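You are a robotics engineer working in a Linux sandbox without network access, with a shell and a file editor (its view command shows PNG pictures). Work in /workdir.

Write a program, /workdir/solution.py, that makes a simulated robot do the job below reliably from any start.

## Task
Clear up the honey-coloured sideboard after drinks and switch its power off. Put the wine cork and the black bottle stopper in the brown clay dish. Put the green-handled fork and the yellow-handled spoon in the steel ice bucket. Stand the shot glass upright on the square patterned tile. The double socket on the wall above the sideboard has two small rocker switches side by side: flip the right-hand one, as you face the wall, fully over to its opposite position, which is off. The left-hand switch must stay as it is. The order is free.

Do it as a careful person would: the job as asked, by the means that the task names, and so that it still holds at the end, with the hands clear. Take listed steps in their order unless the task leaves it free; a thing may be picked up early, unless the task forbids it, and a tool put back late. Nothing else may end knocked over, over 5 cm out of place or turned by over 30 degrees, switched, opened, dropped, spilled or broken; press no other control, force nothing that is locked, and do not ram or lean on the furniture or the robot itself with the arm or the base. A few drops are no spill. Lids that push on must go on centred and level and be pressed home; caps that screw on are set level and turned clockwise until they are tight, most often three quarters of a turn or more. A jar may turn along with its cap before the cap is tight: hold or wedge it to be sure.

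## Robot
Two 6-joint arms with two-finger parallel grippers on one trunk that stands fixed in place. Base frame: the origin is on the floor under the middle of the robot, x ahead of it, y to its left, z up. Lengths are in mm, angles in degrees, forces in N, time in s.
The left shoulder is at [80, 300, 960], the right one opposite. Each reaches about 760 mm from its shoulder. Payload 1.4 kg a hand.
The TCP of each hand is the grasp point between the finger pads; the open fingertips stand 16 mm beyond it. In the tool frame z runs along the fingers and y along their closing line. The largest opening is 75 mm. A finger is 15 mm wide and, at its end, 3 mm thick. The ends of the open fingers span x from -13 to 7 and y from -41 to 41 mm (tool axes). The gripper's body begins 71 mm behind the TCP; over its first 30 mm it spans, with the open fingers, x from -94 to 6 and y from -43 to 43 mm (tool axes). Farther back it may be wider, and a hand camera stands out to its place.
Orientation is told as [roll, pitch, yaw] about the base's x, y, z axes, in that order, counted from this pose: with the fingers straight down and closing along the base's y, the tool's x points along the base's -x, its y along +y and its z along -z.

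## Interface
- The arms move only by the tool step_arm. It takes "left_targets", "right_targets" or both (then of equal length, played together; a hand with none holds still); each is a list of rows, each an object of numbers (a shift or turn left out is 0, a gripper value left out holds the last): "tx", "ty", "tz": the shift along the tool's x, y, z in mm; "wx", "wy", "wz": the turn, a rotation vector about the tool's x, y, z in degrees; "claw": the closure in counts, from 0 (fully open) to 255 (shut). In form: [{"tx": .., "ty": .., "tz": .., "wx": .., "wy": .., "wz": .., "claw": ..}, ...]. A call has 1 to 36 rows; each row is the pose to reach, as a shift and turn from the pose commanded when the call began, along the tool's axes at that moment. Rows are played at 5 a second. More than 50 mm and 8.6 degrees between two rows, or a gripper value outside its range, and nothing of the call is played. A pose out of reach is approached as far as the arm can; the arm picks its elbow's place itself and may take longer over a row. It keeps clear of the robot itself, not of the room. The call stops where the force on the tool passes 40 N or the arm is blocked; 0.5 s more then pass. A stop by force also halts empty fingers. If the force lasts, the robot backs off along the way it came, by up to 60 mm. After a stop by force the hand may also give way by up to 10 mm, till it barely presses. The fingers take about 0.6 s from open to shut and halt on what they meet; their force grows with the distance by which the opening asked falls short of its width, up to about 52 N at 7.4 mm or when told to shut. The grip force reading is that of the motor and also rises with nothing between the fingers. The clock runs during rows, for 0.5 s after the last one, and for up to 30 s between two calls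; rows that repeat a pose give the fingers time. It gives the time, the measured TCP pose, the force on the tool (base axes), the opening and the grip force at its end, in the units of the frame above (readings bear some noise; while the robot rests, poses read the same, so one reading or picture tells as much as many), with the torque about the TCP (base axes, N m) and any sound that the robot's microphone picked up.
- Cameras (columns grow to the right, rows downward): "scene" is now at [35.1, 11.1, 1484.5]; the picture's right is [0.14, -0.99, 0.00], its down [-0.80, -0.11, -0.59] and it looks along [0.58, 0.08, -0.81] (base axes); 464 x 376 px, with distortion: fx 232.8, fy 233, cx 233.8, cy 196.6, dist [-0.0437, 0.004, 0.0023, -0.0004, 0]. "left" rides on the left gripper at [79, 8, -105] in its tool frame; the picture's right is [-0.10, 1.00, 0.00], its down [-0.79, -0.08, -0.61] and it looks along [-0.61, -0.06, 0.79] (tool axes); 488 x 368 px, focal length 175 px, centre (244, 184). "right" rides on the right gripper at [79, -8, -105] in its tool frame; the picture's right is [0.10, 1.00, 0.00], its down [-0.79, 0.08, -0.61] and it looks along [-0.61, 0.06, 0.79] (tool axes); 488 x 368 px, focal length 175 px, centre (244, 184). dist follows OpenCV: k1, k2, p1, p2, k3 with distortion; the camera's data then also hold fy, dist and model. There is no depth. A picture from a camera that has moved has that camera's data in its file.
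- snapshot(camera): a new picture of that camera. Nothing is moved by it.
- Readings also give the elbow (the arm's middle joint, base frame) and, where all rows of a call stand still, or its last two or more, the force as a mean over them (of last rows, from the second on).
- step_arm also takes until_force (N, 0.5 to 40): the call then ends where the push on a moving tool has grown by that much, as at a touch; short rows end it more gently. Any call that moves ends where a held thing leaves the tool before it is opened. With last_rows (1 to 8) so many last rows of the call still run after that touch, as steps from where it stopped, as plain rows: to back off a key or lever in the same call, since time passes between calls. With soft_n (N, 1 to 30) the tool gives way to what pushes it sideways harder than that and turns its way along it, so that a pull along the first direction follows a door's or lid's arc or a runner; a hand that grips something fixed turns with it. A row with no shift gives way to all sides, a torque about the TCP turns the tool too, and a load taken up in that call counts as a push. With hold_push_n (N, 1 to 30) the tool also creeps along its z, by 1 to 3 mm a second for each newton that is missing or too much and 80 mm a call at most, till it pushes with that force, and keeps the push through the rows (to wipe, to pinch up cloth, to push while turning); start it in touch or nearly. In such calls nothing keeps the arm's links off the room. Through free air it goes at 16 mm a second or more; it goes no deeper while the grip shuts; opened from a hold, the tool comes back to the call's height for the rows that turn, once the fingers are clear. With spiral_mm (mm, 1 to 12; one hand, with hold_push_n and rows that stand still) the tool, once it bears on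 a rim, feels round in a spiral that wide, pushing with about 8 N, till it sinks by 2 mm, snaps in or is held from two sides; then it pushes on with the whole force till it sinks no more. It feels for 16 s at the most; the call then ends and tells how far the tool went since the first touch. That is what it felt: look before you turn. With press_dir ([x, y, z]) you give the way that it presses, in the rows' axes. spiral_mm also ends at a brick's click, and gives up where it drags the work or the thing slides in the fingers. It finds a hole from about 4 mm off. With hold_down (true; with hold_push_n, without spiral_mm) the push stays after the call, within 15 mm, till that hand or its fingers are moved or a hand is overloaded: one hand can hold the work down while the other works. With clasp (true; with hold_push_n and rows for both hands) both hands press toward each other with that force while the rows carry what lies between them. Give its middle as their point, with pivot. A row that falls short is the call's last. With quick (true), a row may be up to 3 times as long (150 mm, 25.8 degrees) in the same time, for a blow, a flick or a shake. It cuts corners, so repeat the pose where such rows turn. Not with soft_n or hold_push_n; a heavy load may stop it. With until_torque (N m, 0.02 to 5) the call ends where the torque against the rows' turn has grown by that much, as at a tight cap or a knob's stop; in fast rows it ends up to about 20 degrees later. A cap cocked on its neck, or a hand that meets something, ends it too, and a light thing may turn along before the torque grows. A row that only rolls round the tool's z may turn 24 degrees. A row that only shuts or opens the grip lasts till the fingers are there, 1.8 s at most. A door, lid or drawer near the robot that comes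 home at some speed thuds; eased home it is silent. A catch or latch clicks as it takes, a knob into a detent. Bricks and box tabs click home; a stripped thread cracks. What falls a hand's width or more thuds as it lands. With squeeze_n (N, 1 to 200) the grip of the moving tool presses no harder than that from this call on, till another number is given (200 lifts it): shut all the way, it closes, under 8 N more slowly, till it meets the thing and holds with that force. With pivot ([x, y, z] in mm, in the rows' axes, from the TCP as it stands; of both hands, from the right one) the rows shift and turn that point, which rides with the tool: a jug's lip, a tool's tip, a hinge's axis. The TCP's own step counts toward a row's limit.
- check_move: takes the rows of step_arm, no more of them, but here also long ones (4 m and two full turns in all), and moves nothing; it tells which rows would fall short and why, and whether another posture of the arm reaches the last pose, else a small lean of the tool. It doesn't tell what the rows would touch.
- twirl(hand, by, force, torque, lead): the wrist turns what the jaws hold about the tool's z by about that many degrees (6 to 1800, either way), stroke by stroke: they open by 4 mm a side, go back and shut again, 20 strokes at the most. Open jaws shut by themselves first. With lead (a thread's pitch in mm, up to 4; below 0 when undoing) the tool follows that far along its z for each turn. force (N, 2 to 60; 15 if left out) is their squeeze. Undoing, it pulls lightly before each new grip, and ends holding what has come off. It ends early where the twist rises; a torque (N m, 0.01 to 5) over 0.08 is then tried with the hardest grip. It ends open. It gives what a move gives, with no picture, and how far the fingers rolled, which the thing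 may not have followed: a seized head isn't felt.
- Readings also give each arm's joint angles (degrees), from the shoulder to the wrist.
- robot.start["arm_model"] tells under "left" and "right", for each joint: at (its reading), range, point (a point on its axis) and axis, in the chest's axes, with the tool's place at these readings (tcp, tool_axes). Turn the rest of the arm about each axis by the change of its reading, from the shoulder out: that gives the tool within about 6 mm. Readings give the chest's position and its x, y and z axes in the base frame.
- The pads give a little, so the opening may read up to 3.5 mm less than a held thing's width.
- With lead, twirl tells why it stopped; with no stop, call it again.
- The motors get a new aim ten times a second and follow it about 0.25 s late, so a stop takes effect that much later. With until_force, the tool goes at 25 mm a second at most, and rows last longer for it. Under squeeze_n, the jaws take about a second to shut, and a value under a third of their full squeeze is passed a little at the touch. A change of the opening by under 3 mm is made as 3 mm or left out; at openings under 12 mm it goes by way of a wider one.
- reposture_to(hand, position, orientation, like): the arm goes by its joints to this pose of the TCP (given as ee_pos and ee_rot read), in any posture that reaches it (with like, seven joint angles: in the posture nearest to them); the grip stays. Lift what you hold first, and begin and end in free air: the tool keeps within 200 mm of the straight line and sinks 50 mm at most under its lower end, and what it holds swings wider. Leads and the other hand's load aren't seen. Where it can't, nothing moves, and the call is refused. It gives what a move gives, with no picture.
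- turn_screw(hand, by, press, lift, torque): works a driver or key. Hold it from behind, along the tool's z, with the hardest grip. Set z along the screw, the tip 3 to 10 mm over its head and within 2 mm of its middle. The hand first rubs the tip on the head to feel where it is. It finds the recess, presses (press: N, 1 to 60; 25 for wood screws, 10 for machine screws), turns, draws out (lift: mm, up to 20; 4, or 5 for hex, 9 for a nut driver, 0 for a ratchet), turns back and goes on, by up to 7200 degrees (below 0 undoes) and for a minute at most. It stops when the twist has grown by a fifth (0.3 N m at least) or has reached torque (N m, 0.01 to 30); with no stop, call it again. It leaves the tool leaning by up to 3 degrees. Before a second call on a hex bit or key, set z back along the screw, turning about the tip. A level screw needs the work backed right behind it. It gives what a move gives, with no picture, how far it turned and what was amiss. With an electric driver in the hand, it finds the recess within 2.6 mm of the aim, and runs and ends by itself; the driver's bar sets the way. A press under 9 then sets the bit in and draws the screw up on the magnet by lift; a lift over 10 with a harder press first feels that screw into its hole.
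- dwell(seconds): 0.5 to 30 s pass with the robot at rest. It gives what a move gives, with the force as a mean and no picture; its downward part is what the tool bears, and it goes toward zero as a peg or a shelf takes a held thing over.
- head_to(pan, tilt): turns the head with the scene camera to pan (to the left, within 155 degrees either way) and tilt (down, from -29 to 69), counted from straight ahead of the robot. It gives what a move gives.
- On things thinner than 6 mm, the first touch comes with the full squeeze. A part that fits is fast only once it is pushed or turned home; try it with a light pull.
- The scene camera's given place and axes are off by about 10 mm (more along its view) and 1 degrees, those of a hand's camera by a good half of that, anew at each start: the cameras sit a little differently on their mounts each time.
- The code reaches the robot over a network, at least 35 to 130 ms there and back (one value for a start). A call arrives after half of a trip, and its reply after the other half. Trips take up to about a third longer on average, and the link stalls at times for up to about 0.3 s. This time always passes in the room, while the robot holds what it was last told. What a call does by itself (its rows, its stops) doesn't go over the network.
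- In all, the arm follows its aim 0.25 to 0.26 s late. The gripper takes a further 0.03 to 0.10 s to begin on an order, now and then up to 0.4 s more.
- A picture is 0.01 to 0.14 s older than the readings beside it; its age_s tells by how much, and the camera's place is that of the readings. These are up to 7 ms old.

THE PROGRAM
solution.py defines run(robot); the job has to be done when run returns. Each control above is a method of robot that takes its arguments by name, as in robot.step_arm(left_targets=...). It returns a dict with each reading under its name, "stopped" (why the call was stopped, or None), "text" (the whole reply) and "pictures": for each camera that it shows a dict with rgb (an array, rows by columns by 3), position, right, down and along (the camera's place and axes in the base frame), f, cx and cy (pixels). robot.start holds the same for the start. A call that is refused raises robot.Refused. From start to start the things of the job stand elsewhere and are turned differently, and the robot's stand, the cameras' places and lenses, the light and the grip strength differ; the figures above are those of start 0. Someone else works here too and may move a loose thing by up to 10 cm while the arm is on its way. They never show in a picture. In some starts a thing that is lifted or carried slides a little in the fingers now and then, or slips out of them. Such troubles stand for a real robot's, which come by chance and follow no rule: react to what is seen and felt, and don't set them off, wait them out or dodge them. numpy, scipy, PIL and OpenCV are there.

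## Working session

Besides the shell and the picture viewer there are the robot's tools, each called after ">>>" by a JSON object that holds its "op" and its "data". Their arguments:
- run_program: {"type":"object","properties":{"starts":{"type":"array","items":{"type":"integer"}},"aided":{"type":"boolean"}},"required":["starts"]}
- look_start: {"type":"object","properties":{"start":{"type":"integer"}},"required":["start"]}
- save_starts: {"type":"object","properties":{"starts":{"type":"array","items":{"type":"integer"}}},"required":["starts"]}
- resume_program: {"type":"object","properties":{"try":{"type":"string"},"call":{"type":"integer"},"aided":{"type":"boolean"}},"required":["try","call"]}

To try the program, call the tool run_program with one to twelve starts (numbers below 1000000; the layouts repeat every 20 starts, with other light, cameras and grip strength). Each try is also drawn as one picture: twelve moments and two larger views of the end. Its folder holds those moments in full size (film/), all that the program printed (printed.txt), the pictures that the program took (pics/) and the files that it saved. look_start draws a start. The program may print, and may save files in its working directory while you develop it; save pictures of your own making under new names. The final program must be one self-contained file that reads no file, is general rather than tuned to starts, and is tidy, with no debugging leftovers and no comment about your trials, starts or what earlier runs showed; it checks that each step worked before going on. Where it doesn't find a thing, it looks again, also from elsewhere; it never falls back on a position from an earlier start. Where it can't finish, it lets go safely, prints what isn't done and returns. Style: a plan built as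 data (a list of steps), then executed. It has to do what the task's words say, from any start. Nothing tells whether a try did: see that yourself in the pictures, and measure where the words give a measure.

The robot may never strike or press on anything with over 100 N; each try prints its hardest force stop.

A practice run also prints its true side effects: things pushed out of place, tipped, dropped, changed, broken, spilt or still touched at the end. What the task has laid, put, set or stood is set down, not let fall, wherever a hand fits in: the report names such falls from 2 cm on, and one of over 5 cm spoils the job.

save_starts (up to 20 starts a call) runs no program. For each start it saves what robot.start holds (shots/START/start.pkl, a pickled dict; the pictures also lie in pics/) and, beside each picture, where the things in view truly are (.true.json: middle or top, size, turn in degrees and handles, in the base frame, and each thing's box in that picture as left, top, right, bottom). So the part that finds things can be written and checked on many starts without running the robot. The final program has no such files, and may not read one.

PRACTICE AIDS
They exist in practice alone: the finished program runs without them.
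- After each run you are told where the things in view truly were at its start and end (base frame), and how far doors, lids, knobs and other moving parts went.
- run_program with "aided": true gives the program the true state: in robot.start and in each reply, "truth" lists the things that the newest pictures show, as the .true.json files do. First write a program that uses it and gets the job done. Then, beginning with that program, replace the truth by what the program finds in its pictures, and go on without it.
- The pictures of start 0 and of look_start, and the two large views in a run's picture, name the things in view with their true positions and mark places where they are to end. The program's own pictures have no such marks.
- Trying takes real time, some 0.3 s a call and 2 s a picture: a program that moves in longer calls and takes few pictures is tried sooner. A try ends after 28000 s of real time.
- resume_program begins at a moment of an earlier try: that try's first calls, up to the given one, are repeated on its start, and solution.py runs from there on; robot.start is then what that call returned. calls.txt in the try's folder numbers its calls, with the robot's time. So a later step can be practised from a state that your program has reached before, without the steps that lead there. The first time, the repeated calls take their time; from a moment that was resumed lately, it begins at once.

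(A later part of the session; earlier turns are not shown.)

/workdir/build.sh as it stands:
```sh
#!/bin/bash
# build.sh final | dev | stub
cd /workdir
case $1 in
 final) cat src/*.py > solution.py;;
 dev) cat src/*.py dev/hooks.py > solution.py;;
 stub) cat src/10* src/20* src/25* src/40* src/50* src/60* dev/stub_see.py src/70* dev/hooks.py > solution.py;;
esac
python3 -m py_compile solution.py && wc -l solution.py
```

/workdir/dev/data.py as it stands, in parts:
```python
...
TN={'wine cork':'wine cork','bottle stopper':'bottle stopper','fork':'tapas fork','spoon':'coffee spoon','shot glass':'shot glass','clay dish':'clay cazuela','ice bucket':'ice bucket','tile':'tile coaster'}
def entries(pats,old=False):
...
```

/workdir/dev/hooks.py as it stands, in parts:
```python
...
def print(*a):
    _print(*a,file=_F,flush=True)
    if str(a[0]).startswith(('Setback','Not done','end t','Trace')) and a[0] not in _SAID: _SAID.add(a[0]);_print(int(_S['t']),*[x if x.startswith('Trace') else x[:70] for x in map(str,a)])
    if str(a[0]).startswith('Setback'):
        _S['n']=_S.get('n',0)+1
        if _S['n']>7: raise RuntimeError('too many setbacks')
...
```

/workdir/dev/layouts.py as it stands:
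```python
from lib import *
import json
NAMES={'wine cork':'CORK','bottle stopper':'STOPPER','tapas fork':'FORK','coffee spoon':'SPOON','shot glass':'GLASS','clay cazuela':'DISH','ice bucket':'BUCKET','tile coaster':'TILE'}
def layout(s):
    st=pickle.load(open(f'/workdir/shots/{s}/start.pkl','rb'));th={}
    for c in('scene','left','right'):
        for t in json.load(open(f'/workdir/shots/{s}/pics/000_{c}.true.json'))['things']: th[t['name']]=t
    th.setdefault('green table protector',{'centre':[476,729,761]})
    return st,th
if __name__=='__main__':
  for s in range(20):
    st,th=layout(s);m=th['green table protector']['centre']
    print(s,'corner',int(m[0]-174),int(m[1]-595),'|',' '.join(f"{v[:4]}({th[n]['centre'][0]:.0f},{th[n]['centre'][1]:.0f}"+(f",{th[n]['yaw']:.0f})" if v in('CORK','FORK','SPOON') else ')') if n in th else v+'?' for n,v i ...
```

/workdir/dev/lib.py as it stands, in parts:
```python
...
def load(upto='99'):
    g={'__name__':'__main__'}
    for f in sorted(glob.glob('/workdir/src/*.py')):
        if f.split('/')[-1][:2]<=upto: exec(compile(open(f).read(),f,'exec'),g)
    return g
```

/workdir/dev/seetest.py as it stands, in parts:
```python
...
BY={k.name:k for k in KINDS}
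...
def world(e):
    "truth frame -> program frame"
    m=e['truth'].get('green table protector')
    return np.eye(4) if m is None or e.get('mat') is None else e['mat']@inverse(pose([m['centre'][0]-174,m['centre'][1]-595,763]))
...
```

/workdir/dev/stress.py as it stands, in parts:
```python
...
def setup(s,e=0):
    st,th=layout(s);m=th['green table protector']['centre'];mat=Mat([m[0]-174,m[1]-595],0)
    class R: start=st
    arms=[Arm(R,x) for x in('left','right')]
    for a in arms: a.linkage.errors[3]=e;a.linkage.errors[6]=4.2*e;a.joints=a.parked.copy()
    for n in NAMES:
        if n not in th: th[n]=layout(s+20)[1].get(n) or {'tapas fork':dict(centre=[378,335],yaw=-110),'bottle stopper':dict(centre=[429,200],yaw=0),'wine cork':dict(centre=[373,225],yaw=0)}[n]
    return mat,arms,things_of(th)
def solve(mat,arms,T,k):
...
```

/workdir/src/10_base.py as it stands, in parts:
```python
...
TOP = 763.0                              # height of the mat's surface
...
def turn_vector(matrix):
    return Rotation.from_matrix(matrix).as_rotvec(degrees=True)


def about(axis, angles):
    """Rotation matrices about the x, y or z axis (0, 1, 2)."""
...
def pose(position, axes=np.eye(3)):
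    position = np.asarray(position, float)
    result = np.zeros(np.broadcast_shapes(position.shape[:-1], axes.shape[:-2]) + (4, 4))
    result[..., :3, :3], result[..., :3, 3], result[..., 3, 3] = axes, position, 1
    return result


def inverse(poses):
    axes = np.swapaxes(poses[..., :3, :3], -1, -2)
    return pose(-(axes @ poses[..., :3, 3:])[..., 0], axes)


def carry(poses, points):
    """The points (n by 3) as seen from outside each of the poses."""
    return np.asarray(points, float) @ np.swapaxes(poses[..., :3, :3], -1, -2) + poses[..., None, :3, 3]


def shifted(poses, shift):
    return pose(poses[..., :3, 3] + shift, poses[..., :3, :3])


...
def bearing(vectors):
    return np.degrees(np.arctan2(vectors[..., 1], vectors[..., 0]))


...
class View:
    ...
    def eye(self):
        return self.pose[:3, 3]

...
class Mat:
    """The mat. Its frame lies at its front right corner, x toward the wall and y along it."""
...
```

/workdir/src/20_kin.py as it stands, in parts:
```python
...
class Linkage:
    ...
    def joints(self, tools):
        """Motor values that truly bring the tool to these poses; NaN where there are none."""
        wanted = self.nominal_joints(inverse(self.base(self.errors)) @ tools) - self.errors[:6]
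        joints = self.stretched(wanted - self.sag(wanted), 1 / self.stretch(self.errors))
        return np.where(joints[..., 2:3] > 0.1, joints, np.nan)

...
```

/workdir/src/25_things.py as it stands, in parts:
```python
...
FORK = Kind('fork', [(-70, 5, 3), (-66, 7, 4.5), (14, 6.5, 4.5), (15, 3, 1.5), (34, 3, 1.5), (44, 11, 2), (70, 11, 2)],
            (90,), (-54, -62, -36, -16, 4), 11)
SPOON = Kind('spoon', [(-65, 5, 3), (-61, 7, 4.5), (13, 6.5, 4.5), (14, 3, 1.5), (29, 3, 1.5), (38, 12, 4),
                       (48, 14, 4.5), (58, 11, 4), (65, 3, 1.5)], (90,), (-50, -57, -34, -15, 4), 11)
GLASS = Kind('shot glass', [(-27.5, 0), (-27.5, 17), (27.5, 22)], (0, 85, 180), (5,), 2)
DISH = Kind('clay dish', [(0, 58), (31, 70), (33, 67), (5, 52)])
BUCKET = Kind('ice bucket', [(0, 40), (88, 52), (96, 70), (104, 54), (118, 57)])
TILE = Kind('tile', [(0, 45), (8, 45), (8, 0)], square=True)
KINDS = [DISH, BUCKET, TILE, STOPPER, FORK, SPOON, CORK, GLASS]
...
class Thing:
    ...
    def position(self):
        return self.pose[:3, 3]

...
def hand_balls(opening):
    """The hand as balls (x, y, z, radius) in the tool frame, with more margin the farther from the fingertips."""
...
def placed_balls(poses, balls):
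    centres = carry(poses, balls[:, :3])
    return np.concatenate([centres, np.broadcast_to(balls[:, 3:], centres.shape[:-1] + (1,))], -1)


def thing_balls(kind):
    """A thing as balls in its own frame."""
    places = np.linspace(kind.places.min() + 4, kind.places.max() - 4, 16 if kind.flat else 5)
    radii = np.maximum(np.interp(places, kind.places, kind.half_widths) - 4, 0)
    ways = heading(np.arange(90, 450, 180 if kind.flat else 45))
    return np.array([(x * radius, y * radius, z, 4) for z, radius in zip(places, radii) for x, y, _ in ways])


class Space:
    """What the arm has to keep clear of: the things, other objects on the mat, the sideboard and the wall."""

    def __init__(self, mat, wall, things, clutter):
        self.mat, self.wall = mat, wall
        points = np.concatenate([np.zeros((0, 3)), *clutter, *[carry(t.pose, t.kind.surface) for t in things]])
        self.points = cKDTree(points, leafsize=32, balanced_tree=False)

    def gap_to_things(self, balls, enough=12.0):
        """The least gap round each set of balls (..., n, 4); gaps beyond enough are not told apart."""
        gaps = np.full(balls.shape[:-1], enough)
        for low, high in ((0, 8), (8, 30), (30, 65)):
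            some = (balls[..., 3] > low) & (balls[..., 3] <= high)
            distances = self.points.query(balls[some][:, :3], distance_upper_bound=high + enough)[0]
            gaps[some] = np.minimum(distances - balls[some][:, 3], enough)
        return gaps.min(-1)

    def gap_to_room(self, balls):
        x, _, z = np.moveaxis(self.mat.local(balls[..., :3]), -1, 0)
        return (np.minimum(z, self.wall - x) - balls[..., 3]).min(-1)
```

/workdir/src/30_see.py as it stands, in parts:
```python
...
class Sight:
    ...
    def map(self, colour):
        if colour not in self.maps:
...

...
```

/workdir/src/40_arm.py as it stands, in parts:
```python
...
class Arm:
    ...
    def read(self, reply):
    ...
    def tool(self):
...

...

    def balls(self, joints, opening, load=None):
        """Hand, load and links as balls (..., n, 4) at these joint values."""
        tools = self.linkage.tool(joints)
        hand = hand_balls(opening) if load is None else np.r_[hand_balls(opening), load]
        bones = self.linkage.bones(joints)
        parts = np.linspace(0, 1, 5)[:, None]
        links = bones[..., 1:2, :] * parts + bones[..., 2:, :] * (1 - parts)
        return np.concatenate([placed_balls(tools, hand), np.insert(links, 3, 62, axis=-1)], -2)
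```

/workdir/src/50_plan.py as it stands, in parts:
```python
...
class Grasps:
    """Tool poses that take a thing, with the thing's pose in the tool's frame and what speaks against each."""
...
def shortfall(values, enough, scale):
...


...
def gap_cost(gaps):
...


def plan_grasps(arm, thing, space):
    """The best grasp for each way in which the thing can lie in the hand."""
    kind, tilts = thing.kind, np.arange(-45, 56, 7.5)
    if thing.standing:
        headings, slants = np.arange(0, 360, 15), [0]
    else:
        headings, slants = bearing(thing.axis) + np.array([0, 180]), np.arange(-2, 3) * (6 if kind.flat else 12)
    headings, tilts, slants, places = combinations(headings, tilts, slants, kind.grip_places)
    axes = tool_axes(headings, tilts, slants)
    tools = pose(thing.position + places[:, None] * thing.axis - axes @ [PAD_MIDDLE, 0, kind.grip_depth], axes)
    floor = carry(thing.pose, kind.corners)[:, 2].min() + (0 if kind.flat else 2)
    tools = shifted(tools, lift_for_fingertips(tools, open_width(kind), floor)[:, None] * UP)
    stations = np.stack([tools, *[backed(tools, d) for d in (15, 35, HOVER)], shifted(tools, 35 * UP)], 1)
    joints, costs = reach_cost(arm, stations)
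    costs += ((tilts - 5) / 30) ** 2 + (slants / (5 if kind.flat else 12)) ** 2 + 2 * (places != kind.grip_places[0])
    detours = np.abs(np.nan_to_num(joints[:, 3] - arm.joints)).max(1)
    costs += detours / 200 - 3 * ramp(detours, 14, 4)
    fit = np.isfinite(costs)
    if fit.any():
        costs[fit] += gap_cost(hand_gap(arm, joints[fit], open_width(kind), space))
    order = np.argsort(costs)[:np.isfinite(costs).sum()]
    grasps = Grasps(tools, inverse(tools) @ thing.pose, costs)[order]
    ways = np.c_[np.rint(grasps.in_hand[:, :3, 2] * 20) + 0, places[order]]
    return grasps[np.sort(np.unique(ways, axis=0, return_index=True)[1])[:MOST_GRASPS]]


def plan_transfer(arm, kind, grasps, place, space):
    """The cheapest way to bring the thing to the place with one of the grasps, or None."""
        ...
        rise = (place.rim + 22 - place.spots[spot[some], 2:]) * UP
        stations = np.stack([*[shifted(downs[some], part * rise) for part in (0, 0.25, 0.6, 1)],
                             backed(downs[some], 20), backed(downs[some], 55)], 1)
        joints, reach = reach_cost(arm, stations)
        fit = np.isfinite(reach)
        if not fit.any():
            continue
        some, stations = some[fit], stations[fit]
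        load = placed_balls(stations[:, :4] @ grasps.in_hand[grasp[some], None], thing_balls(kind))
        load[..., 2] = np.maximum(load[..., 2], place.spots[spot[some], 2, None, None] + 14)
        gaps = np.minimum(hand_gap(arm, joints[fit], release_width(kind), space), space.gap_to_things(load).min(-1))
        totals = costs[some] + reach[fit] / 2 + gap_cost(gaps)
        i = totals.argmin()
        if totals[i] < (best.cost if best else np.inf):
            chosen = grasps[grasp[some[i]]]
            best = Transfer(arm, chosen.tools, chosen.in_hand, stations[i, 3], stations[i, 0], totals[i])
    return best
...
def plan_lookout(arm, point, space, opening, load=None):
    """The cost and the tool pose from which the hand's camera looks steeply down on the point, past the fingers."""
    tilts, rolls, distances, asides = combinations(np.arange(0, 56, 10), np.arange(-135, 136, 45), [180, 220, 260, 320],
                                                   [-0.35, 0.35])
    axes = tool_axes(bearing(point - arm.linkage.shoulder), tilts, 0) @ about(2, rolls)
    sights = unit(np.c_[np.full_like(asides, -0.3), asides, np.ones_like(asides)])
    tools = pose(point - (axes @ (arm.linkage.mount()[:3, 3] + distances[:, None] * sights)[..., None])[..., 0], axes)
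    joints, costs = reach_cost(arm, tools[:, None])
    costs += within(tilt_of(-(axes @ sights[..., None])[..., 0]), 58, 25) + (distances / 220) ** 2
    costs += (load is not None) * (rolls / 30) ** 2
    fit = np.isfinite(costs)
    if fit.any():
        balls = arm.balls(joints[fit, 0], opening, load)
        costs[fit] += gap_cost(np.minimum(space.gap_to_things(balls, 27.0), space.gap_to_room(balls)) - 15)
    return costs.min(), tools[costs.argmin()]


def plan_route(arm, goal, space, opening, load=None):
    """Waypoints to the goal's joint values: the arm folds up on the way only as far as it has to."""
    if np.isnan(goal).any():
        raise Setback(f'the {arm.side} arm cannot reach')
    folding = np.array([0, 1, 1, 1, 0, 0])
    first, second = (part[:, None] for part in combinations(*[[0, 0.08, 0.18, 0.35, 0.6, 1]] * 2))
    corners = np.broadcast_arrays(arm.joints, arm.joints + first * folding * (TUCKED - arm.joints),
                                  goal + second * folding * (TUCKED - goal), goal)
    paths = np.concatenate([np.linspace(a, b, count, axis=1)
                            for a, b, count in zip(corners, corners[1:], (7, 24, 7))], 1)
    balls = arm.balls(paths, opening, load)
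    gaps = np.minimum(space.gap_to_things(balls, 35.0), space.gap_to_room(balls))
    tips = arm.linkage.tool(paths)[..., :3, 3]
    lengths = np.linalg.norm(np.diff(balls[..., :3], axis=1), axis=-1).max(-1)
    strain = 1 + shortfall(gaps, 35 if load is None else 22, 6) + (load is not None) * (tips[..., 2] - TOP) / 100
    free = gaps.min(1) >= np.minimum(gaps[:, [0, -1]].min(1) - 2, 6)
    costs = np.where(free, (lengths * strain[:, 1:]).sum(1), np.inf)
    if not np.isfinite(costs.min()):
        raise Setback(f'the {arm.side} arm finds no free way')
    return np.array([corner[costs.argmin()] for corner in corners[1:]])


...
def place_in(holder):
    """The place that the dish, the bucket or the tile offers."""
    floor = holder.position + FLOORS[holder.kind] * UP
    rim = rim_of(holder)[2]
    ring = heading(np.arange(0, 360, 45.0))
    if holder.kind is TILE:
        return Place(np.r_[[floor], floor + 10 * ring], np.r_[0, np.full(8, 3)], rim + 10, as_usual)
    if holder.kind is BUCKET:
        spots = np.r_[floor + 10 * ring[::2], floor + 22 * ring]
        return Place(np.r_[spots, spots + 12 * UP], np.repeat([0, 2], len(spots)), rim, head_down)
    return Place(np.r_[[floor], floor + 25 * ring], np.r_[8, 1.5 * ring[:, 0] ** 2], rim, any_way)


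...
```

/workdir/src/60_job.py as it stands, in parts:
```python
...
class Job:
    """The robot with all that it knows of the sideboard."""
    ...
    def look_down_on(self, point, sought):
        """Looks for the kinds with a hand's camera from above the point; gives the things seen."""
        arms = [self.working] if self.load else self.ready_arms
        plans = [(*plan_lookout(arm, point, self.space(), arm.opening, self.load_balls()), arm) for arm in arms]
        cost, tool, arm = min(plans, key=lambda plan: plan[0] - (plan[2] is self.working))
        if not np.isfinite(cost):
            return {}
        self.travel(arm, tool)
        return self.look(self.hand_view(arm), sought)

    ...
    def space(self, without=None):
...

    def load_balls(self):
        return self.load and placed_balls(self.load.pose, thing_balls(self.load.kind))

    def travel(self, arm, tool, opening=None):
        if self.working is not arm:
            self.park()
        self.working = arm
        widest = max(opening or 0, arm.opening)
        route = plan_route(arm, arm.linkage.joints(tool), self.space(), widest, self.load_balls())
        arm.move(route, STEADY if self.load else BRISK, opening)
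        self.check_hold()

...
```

View /workdir/view/m.png

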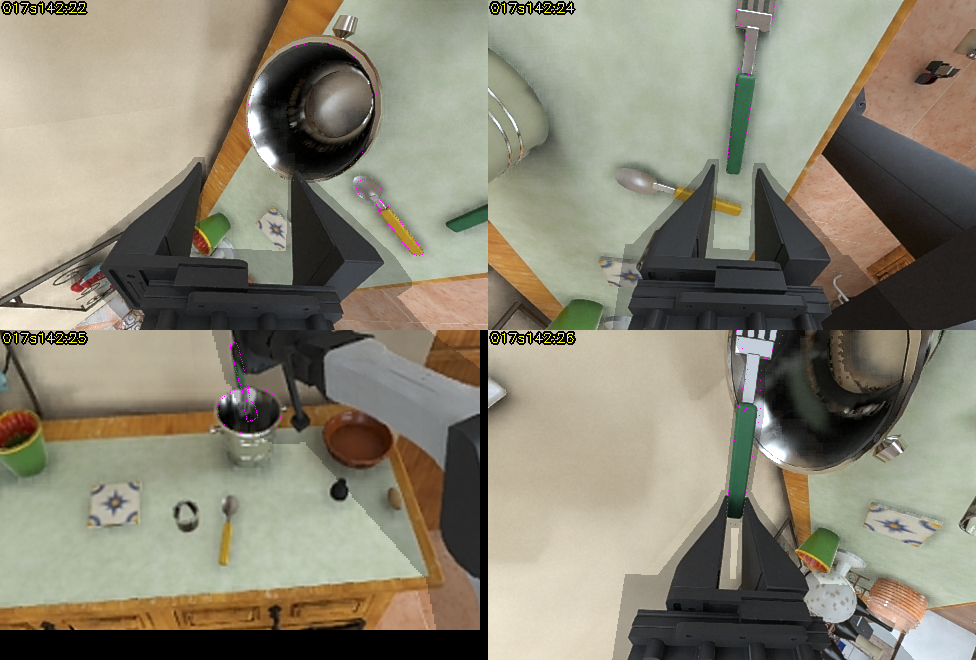

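```bash
cd /workdir/dev; export OMP_NUM_THREADS=1 OPENBLAS_NUM_THREADS=1; cat > t32.py <<'E'
from seetest import *
rows=[]
for e in entries(['009*','01[0137]*']):
    if e['load'] and e['load'][0] in('fork','spoon') and e['side']=='scene':
        k=BY[e['load'][0]];t=e['truth'][TN[k.name]]
        if TN[k.name] not in e['shown']: continue
        P=e['tool']@e['load'][1];lo=carry(P,k.corners)[:,2].min();W=world(e)
        bel=np.degrees(np.arcsin(-P[2,2]));c=carry(W,[t['centre']])[0]
        print(e['id'],k.name[0],f"tilt {bel:.0f}>{t['tilt']} low {lo:.0f}>{t['foot_top_z'][0]:.0f}",(c-P[:3,3]).round(),'gx',round(e['load'][1][0,3]),end='\n' if len(rows)%2 else ' | ');rows.append(0)
E
python3 t32.py
```

```text
010s1:25 f tilt 66>66 low 898>894 [-2. -1. -3.] gx 50 | 010s1:30 s tilt 67>67 low 899>899 [-3. -1.  1.] gx 46
010s17:25 f tilt 67>67 low 899>896 [-1. -1. -2.] gx 53 | 010s17:34 s tilt 67>72 low 899>894 [ 2. -4. -2.] gx 46
010s3:32 f tilt 67>70 low 898>887 [-15.  -1.  -8.] gx 54 | 010s3:37 s tilt 67>67 low 899>896 [-3. -2. -1.] gx 54
010s6:29 f tilt 67>67 low 899>899 [-2. -0.  0.] gx 51 | 010s6:65 s tilt 74>75 low 902>951 [11.  4. 50.] gx 46
010s7:25 f tilt 67>67 low 901>899 [ 1. -0.  0.] gx 52 | 010s7:30 s tilt 75>75 low 901>900 [ 0. -1. -0.] gx 45
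010s8:25 f tilt 66>67 low 897>894 [-3.  0. -2.] gx 51 | 010s8:30 s tilt 67>67 low 900>899 [-2. -1. -1.] gx 47
011s0:25 f tilt 67>67 low 902>900 [-2. -1. -1.] gx 50 | 011s0:30 s tilt 67>67 low 900>898 [-2. -2. -1.] gx 48
011s10:25 f tilt 67>67 low 898>896 [-1. -2. -1.] gx 51 | 011s10:30 s tilt 67>67 low 903>902 [-3. -0.  1.] gx 48
011s11:25 f tilt 67>67 low 898>898 [-0. -3.  1.] gx 52 | 011s11:30 s tilt 67>67 low 900>899 [-2. -3. -0.] gx 49
011s12:25 f tilt 67>67 low 900>899 [ 1. -2.  1.] gx 52 | 011s12:30 s tilt 75>75 low 902>901 [-0. -2. -0.] gx 42
011s4:28 f tilt 66>66 low 898>897 [-2.  0.  0.] gx 54 | 011s4:33 s tilt 67>67 low 898>896 [-1.  0. -1.] gx 48
011s9:29 f tilt 67>67 low 901>900 [-1. -0. -0.] gx 51 | 011s9:34 s tilt 67>67 low 898>894 [-3.  0. -4.] gx 44
013s13:25 f tilt 67>67 low 900>899 [-1. -3.  1.] gx 52 | 013s13:30 s tilt 67>67 low 898>896 [-1. -0. -1.] gx 47
013s14:25 f tilt 67>67 low 898>895 [-2. -3. -3.] gx 53 | 013s14:30 s tilt 67>67 low 900>896 [-4. -4. -2.] gx 47
013s15:25 f tilt 66>67 low 895>895 [-1. -1.  1.] gx 52 | 013s15:30 s tilt 74>75 low 901>900 [-3. -0.  0.] gx 45
013s16:25 f tilt 67>68 low 902>900 [-2. -1. -0.] gx 51 | 013s16:30 s tilt 74>75 low 901>901 [-1. -1.  1.] gx 42
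013s18:28 f tilt 67>67 low 899>899 [-1. -2.  1.] gx 52 | 013s18:33 s tilt 66>65 low 898>896 [-4. -0. -1.] gx 49
013s19:25 f tilt 73>83 low 903>905 [-0. -1.  2.] gx 50 | 013s19:30 s tilt 59>59 low 898>897 [ 0. -2.  0.] gx 48
017s142:25 f tilt 67>78 low 899>889 [12.  7. -6.] gx 52 | 017s142:27 f tilt 33>60 low 885>866 [ 9.  4. -9.] gx 52
017s145:25 f tilt 67>67 low 899>897 [-1. -1. -1.] gx 52 | 017s145:30 s tilt 67>67 low 899>897 [-1.  1. -1.] gx 54
017s147:25 f tilt 67>67 low 897>896 [-0.  0.  0.] gx 52 | 017s147:30 s tilt 75>75 low 902>900 [-0.  1. -1.] gx 45
017s149:29 f tilt 67>67 low 901>901 [-2. -2.  0.] gx 52 | 017s149:34 s tilt 67>67 low 898>897 [-2.  1. -1.] gx 49
017s151:25 f tilt 67>67 low 897>895 [-2. -0. -0.] gx 51 | 017s151:30 s tilt 67>67 low 899>897 [-4.  1. -0.] gx 50
017s152:25 f tilt 67>67 low 900>900 [-1.  3.  1.] gx 53 | 017s152:30 s tilt 66>67 low 899>895 [-4.  0. -2.] gx 51
017s153:25 f tilt 67>70 low 901>899 [ 1. -2.  0.] gx 50 | 017s153:30 s tilt 74>74 low 898>898 [-1. -1. -0.] gx 47
017s154:25 f tilt 67>67 low 897>893 [-2. -2. -3.] gx 51 | 017s154:30 s tilt 67>67 low 898>896 [-2. -4. -1.] gx 47
017s155:25 f tilt 66>67 low 897>896 [-1.  0.  1.] gx 52 | 017s155:30 s tilt 74>74 low 900>899 [-2. -1. -1.] gx 45
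017s156:25 f tilt 67>68 low 905>904 [-2. -1.  0.] gx 51 | 017s156:30 s tilt 75>83 low 900>894 [ 4.  4. -4.] gx 43
017s157:25 f tilt 66>79 low 898>888 [15. -6. -6.] gx 52 | 017s157:34 s tilt 66>67 low 897>894 [-2. -1. -1.] gx 48
017s159:25 f tilt 73>82 low 901>900 [-2. -1. -1.] gx 48 | 017s159:30 s tilt 59>60 low 897>892 [-2. -0. -2.] gx 47
```

```bash
cd /workdir/dev; export OMP_NUM_THREADS=1 OPENBLAS_NUM_THREADS=1; cat > rig.py <<'E'
# rebuilds a Job from a log entry (linkage errors fitted roughly from logged tool poses)
from seetest import *
G=load('79');globals().update({k:v for k,v in G.items() if not k.startswith('__')})
BY={k.name:k for k in KINDS}
def rig(run):
    class R: pass
    r=R();r.start=pickle.load(open(f'/workdir/shots/{int(run.split("start")[1])%20}/start.pkl','rb'))
    job=Job(r);M=pickle.load(open(f'/workdir/runs/{run}/moves.pkl','rb'));L=pickle.load(open(f'/workdir/runs/{run}/log.pkl','rb'))
    for a in job.arms:
        ms=[m for m in M if m['side']==a.side and m['t']>85][:40]
        if len(ms)<3: ms=[m for m in M if m['side']==a.side][-1:]
        J=np.array([m['j1'] for m in ms]);T=np.array([m['tool'] for m in ms]);k=a.linkage
        def f(x):
            d=inverse(T)@k.tool(J,x*k.SPREAD);return np.r_[d[:,:3,3].ravel(),turn_vector(d[:,:3,:3]).ravel()*3,x*.3]
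        k.errors=least_squares(f,np.zeros(len(k.SPREAD))).x*k.SPREAD;a.calibrated=True
    return job,L,M
def settle(job,e):
    job.mat=Mat(e['mat'][:2,3],bearing(e['mat'][:3,0]));job.socket=e['socket'];job.things={BY[k]:Thing(BY[k],p,True) for k,p in e['things'].items()}
    job.clutter=e['clutter'];job.load=e['load'] and Thing(BY[e['load'][0]],e['load'][1])
def drooped(load,a):
    p=np.array([-2,0,11.]);s=np.sign(load.position[0]);return Thing(load.kind,pose(p,about(1,-a*s))@pose(-p)@load.pose)
E
cat > t33.py <<'E'
from rig import *
for d in sorted(glob.glob('/workdir/runs/017*')):
    run=d.split('/')[-1];job,L,M=rig(run);out=[]
    for i,e in enumerate(L):
        if e['load'] and e['load'][0] in('fork','spoon') and e['side']=='scene' and not L[i-1]['load']:
            settle(job,e);ms=[m for m in M if m['t']<e['t'] and m['phase']==e['phase']];arm=job.arms[ms[0]['side']=='right']
            J=np.concatenate([m['aims'] for m in ms]);J=np.concatenate([np.linspace(a,b,4) for a,b in zip(J,J[1:])]);T=arm.linkage.tool(J);sp=Space(job.mat,430,[job.things[BUCKET]],[])
            out.append(e['load'][0][0]+' '+' '.join(f"{sp.gap_to_things(placed_balls(T@drooped(job.load,a).pose,thing_balls(job.load.kind)),60.).min():.0f}" for a in(0,6,13,25,40)))
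    print(run,out)
E
python3 t33.py
```

```text
017_start142 ['f 19 7 -2 -3 -3']
017_start145 ['f 25 18 9 -3 -3', 's 30 28 16 -2 -3']
017_start147 ['f 21 22 11 -3 -3', 's 18 19 12 -2 -4']
017_start149 ['f 32 31 31 12 -1', 's 15 14 13 -0 -3']
017_start151 ['f 29 26 22 -1 -4', 's 25 14 2 -3 -3']
017_start152 ['f 21 9 -3 -3 -4', 's 27 25 20 1 -4']
017_start153 ['f 20 8 -2 -3 -3', 's 21 20 14 -2 -4']
017_start154 ['f 23 17 6 -3 -4', 's 28 19 10 -3 -3']
017_start155 ['f 27 22 9 -3 -3', 's 33 22 11 -2 -3']
017_start156 ['f 24 13 1 -3 -3', 's 21 22 21 5 -3']
017_start157 ['f 20 21 9 -3 -3', 's 26 24 11 -2 -3']
017_start159 ['f 31 20 8 -3 -3', 's 28 17 5 -3 -3']
```

```bash
cd /workdir; python3 - <<'E'
def sub(p,old,new):
    s=open(p).read();assert s.count(old)==1,(p,old,s.count(old));open(p,'w').write(s.replace(old,new))
sub('src/25_things.py','''class Space:''','''def slid_balls(load):
    """Balls in the tool's frame wherever the load may hang after a slide in the fingers."""
    if load.kind.flat:
        pinch = np.array([0, 0, load.kind.grip_depth])
        poses = pose(pinch, about(1, -np.sign(load.position[0]) * np.arange(0, 31, 10))) @ shifted(load.pose, -pinch)
    else:
        poses = shifted(load.pose, np.array([[0, 0, 0], [0, 0, 20]]))
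    return placed_balls(poses, thing_balls(load.kind)).reshape(-1, 4)


class Space:''')
sub('src/40_arm.py','''    def balls(self, joints, opening, load=None):
        """Hand, load and links as balls (..., n, 4) at these joint values."""
        tools = self.linkage.tool(joints)
        hand = hand_balls(opening) if load is None else np.r_[hand_balls(opening), load]
''','''    def balls(self, joints, opening, load=None):
        """Hand, load and links as balls (..., n, 4) at these joint values."""
        tools, hand = self.linkage.tool(joints), hand_balls(opening)
        if load:
            hand = np.r_[hand, placed_balls(load.pose, thing_balls(load.kind))]
''')
sub('src/50_plan.py','''        costs[fit] += gap_cost(np.minimum(space.gap_to_things(balls, 27.0), space.gap_to_room(balls)) - 15)
''','''        costs[fit] += gap_cost(np.minimum(space.gap_to_things(balls, 27.0), space.gap_to_room(balls)) - 15)
        costs[fit] += slide_cost(tools[fit], load, space)
''')
sub('src/50_plan.py','''def plan_grasps(''','''def slide_cost(tools, load, space):
    """What speaks against the tool poses in case the load slides in the fingers."""
    return shortfall(space.gap_to_things(placed_balls(tools, slid_balls(load)), 18.0), 18, 2) if load else 0


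def plan_grasps(''')
sub('src/50_plan.py','''    tips = arm.linkage.tool(paths)[..., :3, 3]
''','''    tools = arm.linkage.tool(paths)
''')
sub('src/50_plan.py','''    strain = 1 + shortfall(gaps, 35 if load is None else 22, 6) + (load is not None) * (tips[..., 2] - TOP) / 100
''','''    strain = 1 + shortfall(gaps, 22 if load else 35, 6) + bool(load) * (tools[..., 2, 3] - TOP) / 100
    strain += slide_cost(tools, load, space)
''')
sub('src/50_plan.py','(load is not None) * (rolls / 30) ** 2','bool(load) * (rolls / 30) ** 2')
sub('src/50_plan.py','len(spots)), rim, head_down)','len(spots)), rim + 15, head_down)')
sub('src/60_job.py','''    def load_balls(self):
        return self.load and placed_balls(self.load.pose, thing_balls(self.load.kind))

''','')
sub('src/60_job.py','arm.opening, self.load_balls()), arm)','arm.opening, self.load), arm)')
sub('src/60_job.py','widest, self.load_balls())','widest, self.load)')
E
cat > dev/t34.py <<'E'
from rig import *
import time
for d in sorted(glob.glob(f'/workdir/runs/{sys.argv[1]}*')):
    run=d.split('/')[-1];job,L,M=rig(run);out=[]
    for i,e in enumerate(L):
        if e['load'] and not L[i-1]['load'] and 'mat' not in e['phase']:
            settle(job,e);ms=[m for m in M if m['t']<e['t'] and m['phase']==e['phase']];arm=job.arms[ms[0]['side']=='right']
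            k=job.load.kind;H=BUCKET if k.flat else TILE if k is GLASS else DISH
            arm.joints=ms[0]['j0'];arm.opening=ms[0]['opening'];t0=time.time()
            tr=plan_transfer(arm,k,Grasps(arm.tool[None],job.load.pose[None],np.zeros(1)),place_in(job.things[H]),job.space())
            if not tr: out.append('NONE');continue
            W=plan_route(arm,arm.linkage.joints(tr.over),job.space(),arm.opening,job.load);J=np.r_[[arm.joints],W]
            J=np.concatenate([np.linspace(a,b,40) for a,b in zip(J,J[1:])]);T=arm.linkage.tool(J);sp=Space(job.mat,430,[job.things[BUCKET]],[])
            if k.flat:
                D=np.array([shifted(tr.down,(tr.over-tr.down)[:3,3]*p) for p in np.linspace(0.1,1,20)])
                out.append(k.name[0]+' '+' '.join(f"{sp.gap_to_things(placed_balls(T@drooped(job.load,a).pose,thing_balls(k)),60.).min():.0f}" for a in(0,13,25,40))+' dn '+' '.join(f"{sp.gap_to_things(placed_balls(D@drooped(job.load,a).pose,thing_balls(k)),60.).min():.0f}" for a in(0,13,25))+f' c{tr.cost:.0f} z{T[:,2,3].max()-TOP:.0f}')
            else: out.append(f"{k.name[-4:]} {job.space().gap_to_things(placed_balls(T,slid_balls(job.load)),60.).min():.0f} z{T[:,2,3].max()-TOP:.0f}")
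    print(run[-3:],' | '.join(out))
E
cd dev; export OMP_NUM_THREADS=1 OPENBLAS_NUM_THREADS=1; python3 t34.py 017; python3 t34.py 01[01]
```

```text
142 f 46 44 27 8 dn 13 21 3 c0 z290
145 f 43 36 24 13 dn 12 23 7 c3 z276 | s 36 36 35 16 dn 22 20 1 c0 z289 | pper 22 z121 | cork 20 z111 | lass 15 z106
147 f 44 38 35 16 dn 21 24 1 c0 z282 | s 35 37 37 17 dn 24 22 4 c0 z291 | pper 23 z120 | cork 19 z106 | lass 15 z80
149 f 48 46 36 37 dn 20 24 1 c1 z298 | s 49 47 37 37 dn 26 23 4 c2 z300 | pper 10 z122 | cork 19 z106 | lass 14 z108
151 f 45 39 35 33 dn 21 24 1 c1 z284 | s 41 38 34 19 dn 23 22 5 c2 z279 | pper 22 z121 | cork 13 z110 | lass 12 z104
152 f 44 39 35 34 dn 13 21 3 c0 z287 | s 45 43 25 5 dn 12 23 12 c5 z278 | pper 20 z110 | cork 13 z107 | lass 14 z100
153 f 45 41 35 35 dn 16 22 3 c0 z290 | s 25 24 22 7 dn 17 20 6 c0 z276 | pper 20 z120 | cork 19 z106 | lass 13 z86
154 f 42 27 18 10 dn 12 23 7 c3 z275 | s 42 30 22 16 dn 25 24 6 c2 z269 | pper 21 z117 | cork 25 z107 | lass 14 z104
155 f 37 32 26 4 dn 13 21 3 c0 z281 | s 46 37 23 9 dn 17 20 6 c0 z281 | pper 23 z121 | cork 15 z107 | lass 14 z99
156 f 46 44 36 36 dn 13 21 3 c0 z303 | s 51 39 25 12 dn 21 17 -0 c0 z294 | pper 9 z122 | cork 21 z108 | lass 12 z102
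157 f 38 32 27 16 dn 21 23 0 c1 z272 | s 30 31 30 13 dn 25 24 5 c2 z265 | pper 20 z123 | cork 16 z112 | lass 12 z103
159 f 49 35 19 3 dn 9 0 -3 c2 z298 | s 47 42 20 -2 dn 17 21 11 c6 z277 | pper 26 z121 | cork 21 z107 | lass 14 z107
rt1 f 43 38 26 15 dn 12 23 8 c3 z276 | s 49 49 37 36 dn 24 22 3 c0 z306 | pper 24 z121 | cork 20 z112 | lass 14 z106
t17 f 40 32 26 18 dn 18 22 1 c1 z273 | s 27 29 30 13 dn 25 24 6 c2 z264 | pper 19 z122 | cork 17 z110 | lass 12 z103
rt3 f 44 41 38 37 dn 12 22 6 c3 z288 | s 45 42 38 36 dn 16 21 6 c4 z286 | pper 19 z121 | cork 20 z111 | lass 14 z109
rt6 f 45 42 23 1 dn 13 21 4 c0 z287 | pper 20 z119 | cork 17 z106 | lass 16 z106 | s 48 37 20 3 dn 21 17 -0 c0 z289
rt7 f 44 38 35 16 dn 21 24 1 c0 z282 | s 35 36 37 18 dn 24 22 4 c0 z291 | pper 14 z122 | cork 14 z105 | lass 14 z81
rt8 f 44 31 21 14 dn 12 23 7 c2 z278 | s 48 52 40 36 dn 14 21 8 c0 z323 | pper 28 z120 | cork 18 z111 | lass 16 z107
rt0 f 46 41 24 6 dn 21 24 2 c0 z284 | s 42 41 36 35 dn 25 24 5 c2 z279 | pper 17 z122 | cork 20 z110 | lass 14 z106
t10 f 43 39 25 5 dn 10 22 8 c3 z280 | s 47 44 23 1 dn 14 20 8 c0 z289 | pper 12 z119 | cork 24 z107 | lass 15 z106
t11 f 45 40 35 36 dn 21 24 1 c1 z284 | s 45 38 21 3 dn 26 23 4 c2 z274 | pper 22 z121 | cork 16 z108 | lass 12 z102
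t12 f 44 39 35 34 dn 13 21 3 c0 z287 | s 51 38 26 16 dn 25 17 -2 c0 z290 | pper 19 z109 | cork 14 z106 | lass 14 z98
rt4 f 37 38 35 31 dn 18 23 1 c0 z288 | s 37 36 21 6 dn 24 24 4 c1 z281 | pper 23 z122 | cork 17 z108 | lass 15 z81
rt9 f 46 46 31 14 dn 13 21 4 c0 z292 | s 50 50 38 36 dn 26 25 6 c3 z303 | pper 21 z120 | cork 24 z108 | cork 13 z104 | lass 14 z108
```

```bash
cd /workdir; cat > dev/sub.py <<'E'
def sub(p,old,new):
    p='/workdir/src/'+p;s=open(p).read();assert s.count(old)==1,(p,old,s.count(old));open(p,'w').write(s.replace(old,new))
def between(p,a,b,new):
    p='/workdir/src/'+p;s=open(p).read();i=s.index(a);j=s.index(b,i);open(p,'w').write(s[:i]+new+s[j:])
E
cd dev; python3 - <<'E'
from sub import *
between('25_things.py','def slid_balls','class Space:','''def slid(kind, in_hand, part):
    """A thing's poses in the hand after this part of the longest slide to be reckoned with; cutlery swings down."""
    if not kind.flat:
        return shifted(in_hand, [0, 0, 20 * part])
    pinch = np.array([0, 0, kind.grip_depth])
    return pose(pinch, about(1, -30 * part * np.sign(in_hand[..., 0, 3]))) @ shifted(in_hand, -pinch)


def load_balls(tools, kind, in_hand, slides=(0,)):
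    """The load of each of the tools as balls, as it hangs after each of the slides."""
    return np.concatenate([placed_balls(tools @ slid(kind, in_hand, part), thing_balls(kind)) for part in slides], -2)


''')
sub('40_arm.py','''        tools, hand = self.linkage.tool(joints), hand_balls(opening)
        if load:
            hand = np.r_[hand, placed_balls(load.pose, thing_balls(load.kind))]
''','''        tools, hand = self.linkage.tool(joints), hand_balls(opening)
        if load:
            hand = np.r_[hand, load_balls(np.eye(4), load.kind, load.pose)]
''')
sub('50_plan.py','''    return shortfall(space.gap_to_things(placed_balls(tools, slid_balls(load)), 18.0), 18, 2) if load else 0
''','''    if not load:
        return 0
    return shortfall(space.gap_to_things(load_balls(tools, load.kind, load.pose, (0.3, 0.65, 1)), 18.0), 18, 2)
''')
sub('50_plan.py','''placed_balls(stations[:, :4] @ grasps.in_hand[grasp[some], None], thing_balls(kind))''','''load_balls(stations[:, :4], kind, grasps.in_hand[grasp[some], None], (0, 0.4))''')
E
sed -i 's/placed_balls(T,slid_balls(job.load))/load_balls(T,k,job.load.pose,(0,1))/' t34.py; export OMP_NUM_THREADS=1 OPENBLAS_NUM_THREADS=1; python3 t34.py 017 | cut -c1-90; cat plantest.py; cat stress.py
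```

```text
142 f 46 44 27 8 dn 13 21 3 c0 z290
145 f 43 36 24 13 dn 12 23 7 c3 z276 | s 36 36 35 16 dn 22 20 1 c0 z289 | pper 22 z121 | c
147 f 44 38 35 16 dn 21 24 1 c0 z282 | s 35 37 37 17 dn 24 22 4 c0 z291 | pper 23 z120 | c
149 f 48 46 36 37 dn 20 24 1 c1 z298 | s 49 47 37 37 dn 26 23 4 c2 z300 | pper 10 z122 | c
151 f 45 39 35 33 dn 21 24 1 c1 z284 | s 41 38 34 19 dn 23 22 5 c2 z279 | pper 22 z121 | c
152 f 44 39 35 34 dn 13 21 3 c0 z287 | s 45 43 25 5 dn 12 23 12 c5 z278 | pper 20 z110 | c
153 f 45 41 35 35 dn 16 22 3 c0 z290 | s 25 24 22 7 dn 17 20 6 c0 z276 | pper 20 z120 | co
154 f 42 27 18 10 dn 12 23 7 c3 z275 | s 18 20 20 17 dn 25 24 6 c2 z280 | pper 21 z117 | c
155 f 37 32 26 4 dn 13 21 3 c0 z281 | s 46 37 23 9 dn 17 20 6 c0 z281 | pper 23 z121 | cor
156 f 46 44 36 36 dn 13 21 3 c0 z303 | s 51 39 25 12 dn 21 17 -0 c0 z294 | pper 9 z122 | c
157 f 38 32 27 16 dn 21 23 0 c1 z272 | s 30 31 30 13 dn 25 24 5 c2 z265 | pper 20 z123 | c
159 f 47 43 25 8 dn 18 18 -0 c2 z298 | s 47 42 20 -2 dn 17 21 11 c6 z277 | pper 26 z121 | 
from layouts import *
import time
G=load('50');globals().update({k:v for k,v in G.items() if not k.startswith('__')})
def things_of(th):
    out={}
    for n,v in NAMES.items():
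        k=G[v];t=th[n];out[k]=Thing(k,k.resting(np.r_[t['centre'][:2],TOP],about(2,t['yaw'])@about(1,k.tilts[0])))
    return out
def desc(T):
    z=T[:3,2];return f"{tilt_of(-z):.0f}/{abs(np.degrees(np.arcsin(T[2,1]))):.0f}"
if __name__=='__main__':
  e=float(sys.argv[1])
  for s in map(int,sys.argv[2:]) if sys.argv[2:] else range(20):
    st,th=layout(s);m=th['green table protector']['centre'];mat=Mat([m[0]-174,m[1]-595],0)
    class R: start=st
    arms=[Arm(R,x) for x in('left','right')]
    for a in arms: a.linkage.errors[3]=e;a.linkage.errors[6]=4.2*e;a.joints=a.parked.copy()
    T=things_of(th);line=f'{s:2d}';t0=time.time()
    for k,h in((FORK,BUCKET),(SPOON,BUCKET),(CORK,DISH),(STOPPER,DISH),(GLASS,TILE)):
        sp=Space(mat,436,T.values(),np.zeros((0,3)));sp2=Space(mat,436,[t for t in T.values() if t.kind is not k],np.zeros((0,3)))
        c=[plan_transfer(a,k,plan_grasps(a,T[k],sp),place_in(T[h]),sp2) for a in arms];c=[x for x in c if x]
        if not c or min(x.cost for x in c)>9:
            srv=min(arms,key=lambda a:np.linalg.norm(a.linkage.shoulder-T[h].position));w=(srv.linkage.shoulder-T[h].position)*[1,1,0]
            pl=place_on_mat(mat,sp2,T[h].position+200*unit(w),bearing(w))
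            r=[x for x in [plan_transfer(a,k,plan_grasps(a,T[k],sp),pl,sp2) for a in arms] if x]
            if r:
                b=min(r,key=lambda x:x.cost);T[k]=Thing(k,b.down@b.in_hand);line+=f' | RELAY({min([x.cost for x in c]+[99]):.0f}) {b.arm.side[0]} {b.cost:.1f} {T[k].position[:2].round()} {bearing(T[k].axis):.0f}'
                sp=Space(mat,436,T.values(),np.zeros((0,3)))
                c=[x for x in [plan_transfer(a,k,plan_grasps(a,T[k],sp),place_in(T[h]),sp2) for a in arms] if x]
        if not c: line+=f' | {k.name[-5:]} NONE';continue
        b=min(c,key=lambda x:x.cost);line+=f' | {b.arm.side[0]}{len(c)} {b.cost:4.1f} {desc(b.grasp)}>{desc(b.down)}'
        if h is BUCKET: del T[k]
        else: T[k]=Thing(k,b.down@b.in_hand)
    print(line,f'{time.time()-t0:.0f}s',flush=True)
from plantest import *
from multiprocessing import Pool
GOAL={FORK:BUCKET,SPOON:BUCKET,CORK:DISH,STOPPER:DISH,GLASS:TILE}
def setup(s,e=0):
    st,th=layout(s);m=th['green table protector']['centre'];mat=Mat([m[0]-174,m[1]-595],0)
    class R: start=st
    arms=[Arm(R,x) for x in('left','right')]
    for a in arms: a.linkage.errors[3]=e;a.linkage.errors[6]=4.2*e;a.joints=a.parked.copy()
    for n in NAMES:
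        if n not in th: th[n]=layout(s+20)[1].get(n) or {'tapas fork':dict(centre=[378,335],yaw=-110),'bottle stopper':dict(centre=[429,200],yaw=0),'wine cork':dict(centre=[373,225],yaw=0)}[n]
    return mat,arms,things_of(th)
def solve(mat,arms,T,k):
    T=dict(T);h=GOAL[k]
    def best(place):
        sp=Space(mat,427,T.values(),[]);sp2=Space(mat,427,[t for t in T.values() if t.kind is not k],[])
        c=[x for x in [plan_transfer(a,k,plan_grasps(a,T[k],sp),place(sp2),sp2) for a in arms] if x]
        return min(c,key=lambda x:x.cost,default=None)
    d=best(lambda sp:place_in(T[h]))
    if d and d.cost<9: return 'direct',d.cost
    w=min(((a.linkage.shoulder-T[h].position)*[1,1,0] for a in arms),key=np.linalg.norm)
    r=best(lambda sp:place_on_mat(mat,sp,T[h].position+210*unit(w),bearing(w)))
    if r and (not d or r.cost<d.cost):
        T[k]=Thing(k,r.down@r.in_hand);d=best(lambda sp:place_in(T[h]))
        return ('relay',max(d.cost,r.cost)) if d else ('NOPLACE',0)
    return ('direct',d.cost) if d else ('NOGRASP' if not r else 'NOPLACE',0)
def case(i):
    rng=np.random.default_rng(i);s=i%20;mat,arms,T=setup(s,rng.normal()*2.5)
    while 1:
        k=KINDS[rng.integers(8)];t=Thing(k,shifted(T[k].pose,heading(rng.uniform(0,360))*rng.uniform(40,100)))
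        P=carry(t.pose,k.surface)*[1,1,0];O=np.concatenate([carry(o.pose,o.kind.surface)[carry(o.pose,o.kind.surface)[:,2]<TOP+60] for o in T.values() if o.kind is not k])*[1,1,0]
        g=cKDTree(O).query(P)[0].min()
        if g>8 and mat.border_distance(P).min()>-5 and all(np.linalg.norm((t.position-T[h].position)[:2])>60 for h in FLOORS if h is not k): break
    T[k]=t;near=[x for x in GOAL if x is k or GOAL[x] is k or np.linalg.norm(T[x].position-t.position)<130]
    return [(i,k.name,x.name,round(g),*solve(mat,arms,T,x),T[x].position[:2].round().tolist(),T[GOAL[x]].position[:2].round().tolist()) for x in near]
if __name__=='__main__':
    with Pool(2) as p: R=sum(p.map(case,range(int(sys.argv[1]),int(sys.argv[2])),2),[])
    from collections import Counter
    print(Counter(r[4] for r in R),np.percentile([r[5] for r in R],[50,90,97,100]))
    for r in [r for r in R if r[4][0]=='N'][:24]: print(*r[:5],*r[6:])
```

```bash
cd /workdir/dev; export OMP_NUM_THREADS=1 OPENBLAS_NUM_THREADS=1; cat > t35.py <<'E'
from stress import *
def one(a):
    s,e=a;mat,arms,T=setup(s,e);o=[]
    for k in (FORK,SPOON):
        r=solve(mat,arms,T,k);o.append(f'{r[0][0]}{r[1]:.0f}');del T[k]
    return ' '.join(o)
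if __name__=='__main__':
    with Pool(2) as p:
        for e in (-4,0,5.5): print(e,' | '.join(p.map(one,[(s,e) for s in range(20)])))
E
python3 t35.py
```

```text
-4 d2 d3 | d5 d3 | d2 r4 | r7 d7 | d3 d2 | d6 d7 | r7 r7 | d1 d2 | d5 d4 | r5 d6 | d5 d4 | d3 d6 | d1 d5 | d2 d3 | r5 d6 | d2 d2 | d2 d5 | d3 r9 | d2 d5 | d7 d5
0 d2 d3 | d5 d2 | d1 r4 | r6 d7 | d3 d1 | d4 d5 | r7 r7 | d1 d2 | d5 d3 | r5 d5 | d3 d3 | d3 d5 | d1 d5 | d1 d2 | r5 d5 | d1 d2 | d2 d6 | d3 r9 | d2 d5 | d6 d6
5.5 d1 d2 | d5 d1 | d1 r4 | r6 d5 | d3 d1 | d3 d3 | r7 r7 | d1 d2 | d5 d2 | r5 d6 | d3 d2 | d2 d5 | d1 d5 | d1 d2 | d8 d6 | d1 d2 | d3 d6 | d3 r9 | d1 d5 | d7 d5
```

```bash
cd /workdir; ./build.sh dev
```

```text
1995 solution.py
```

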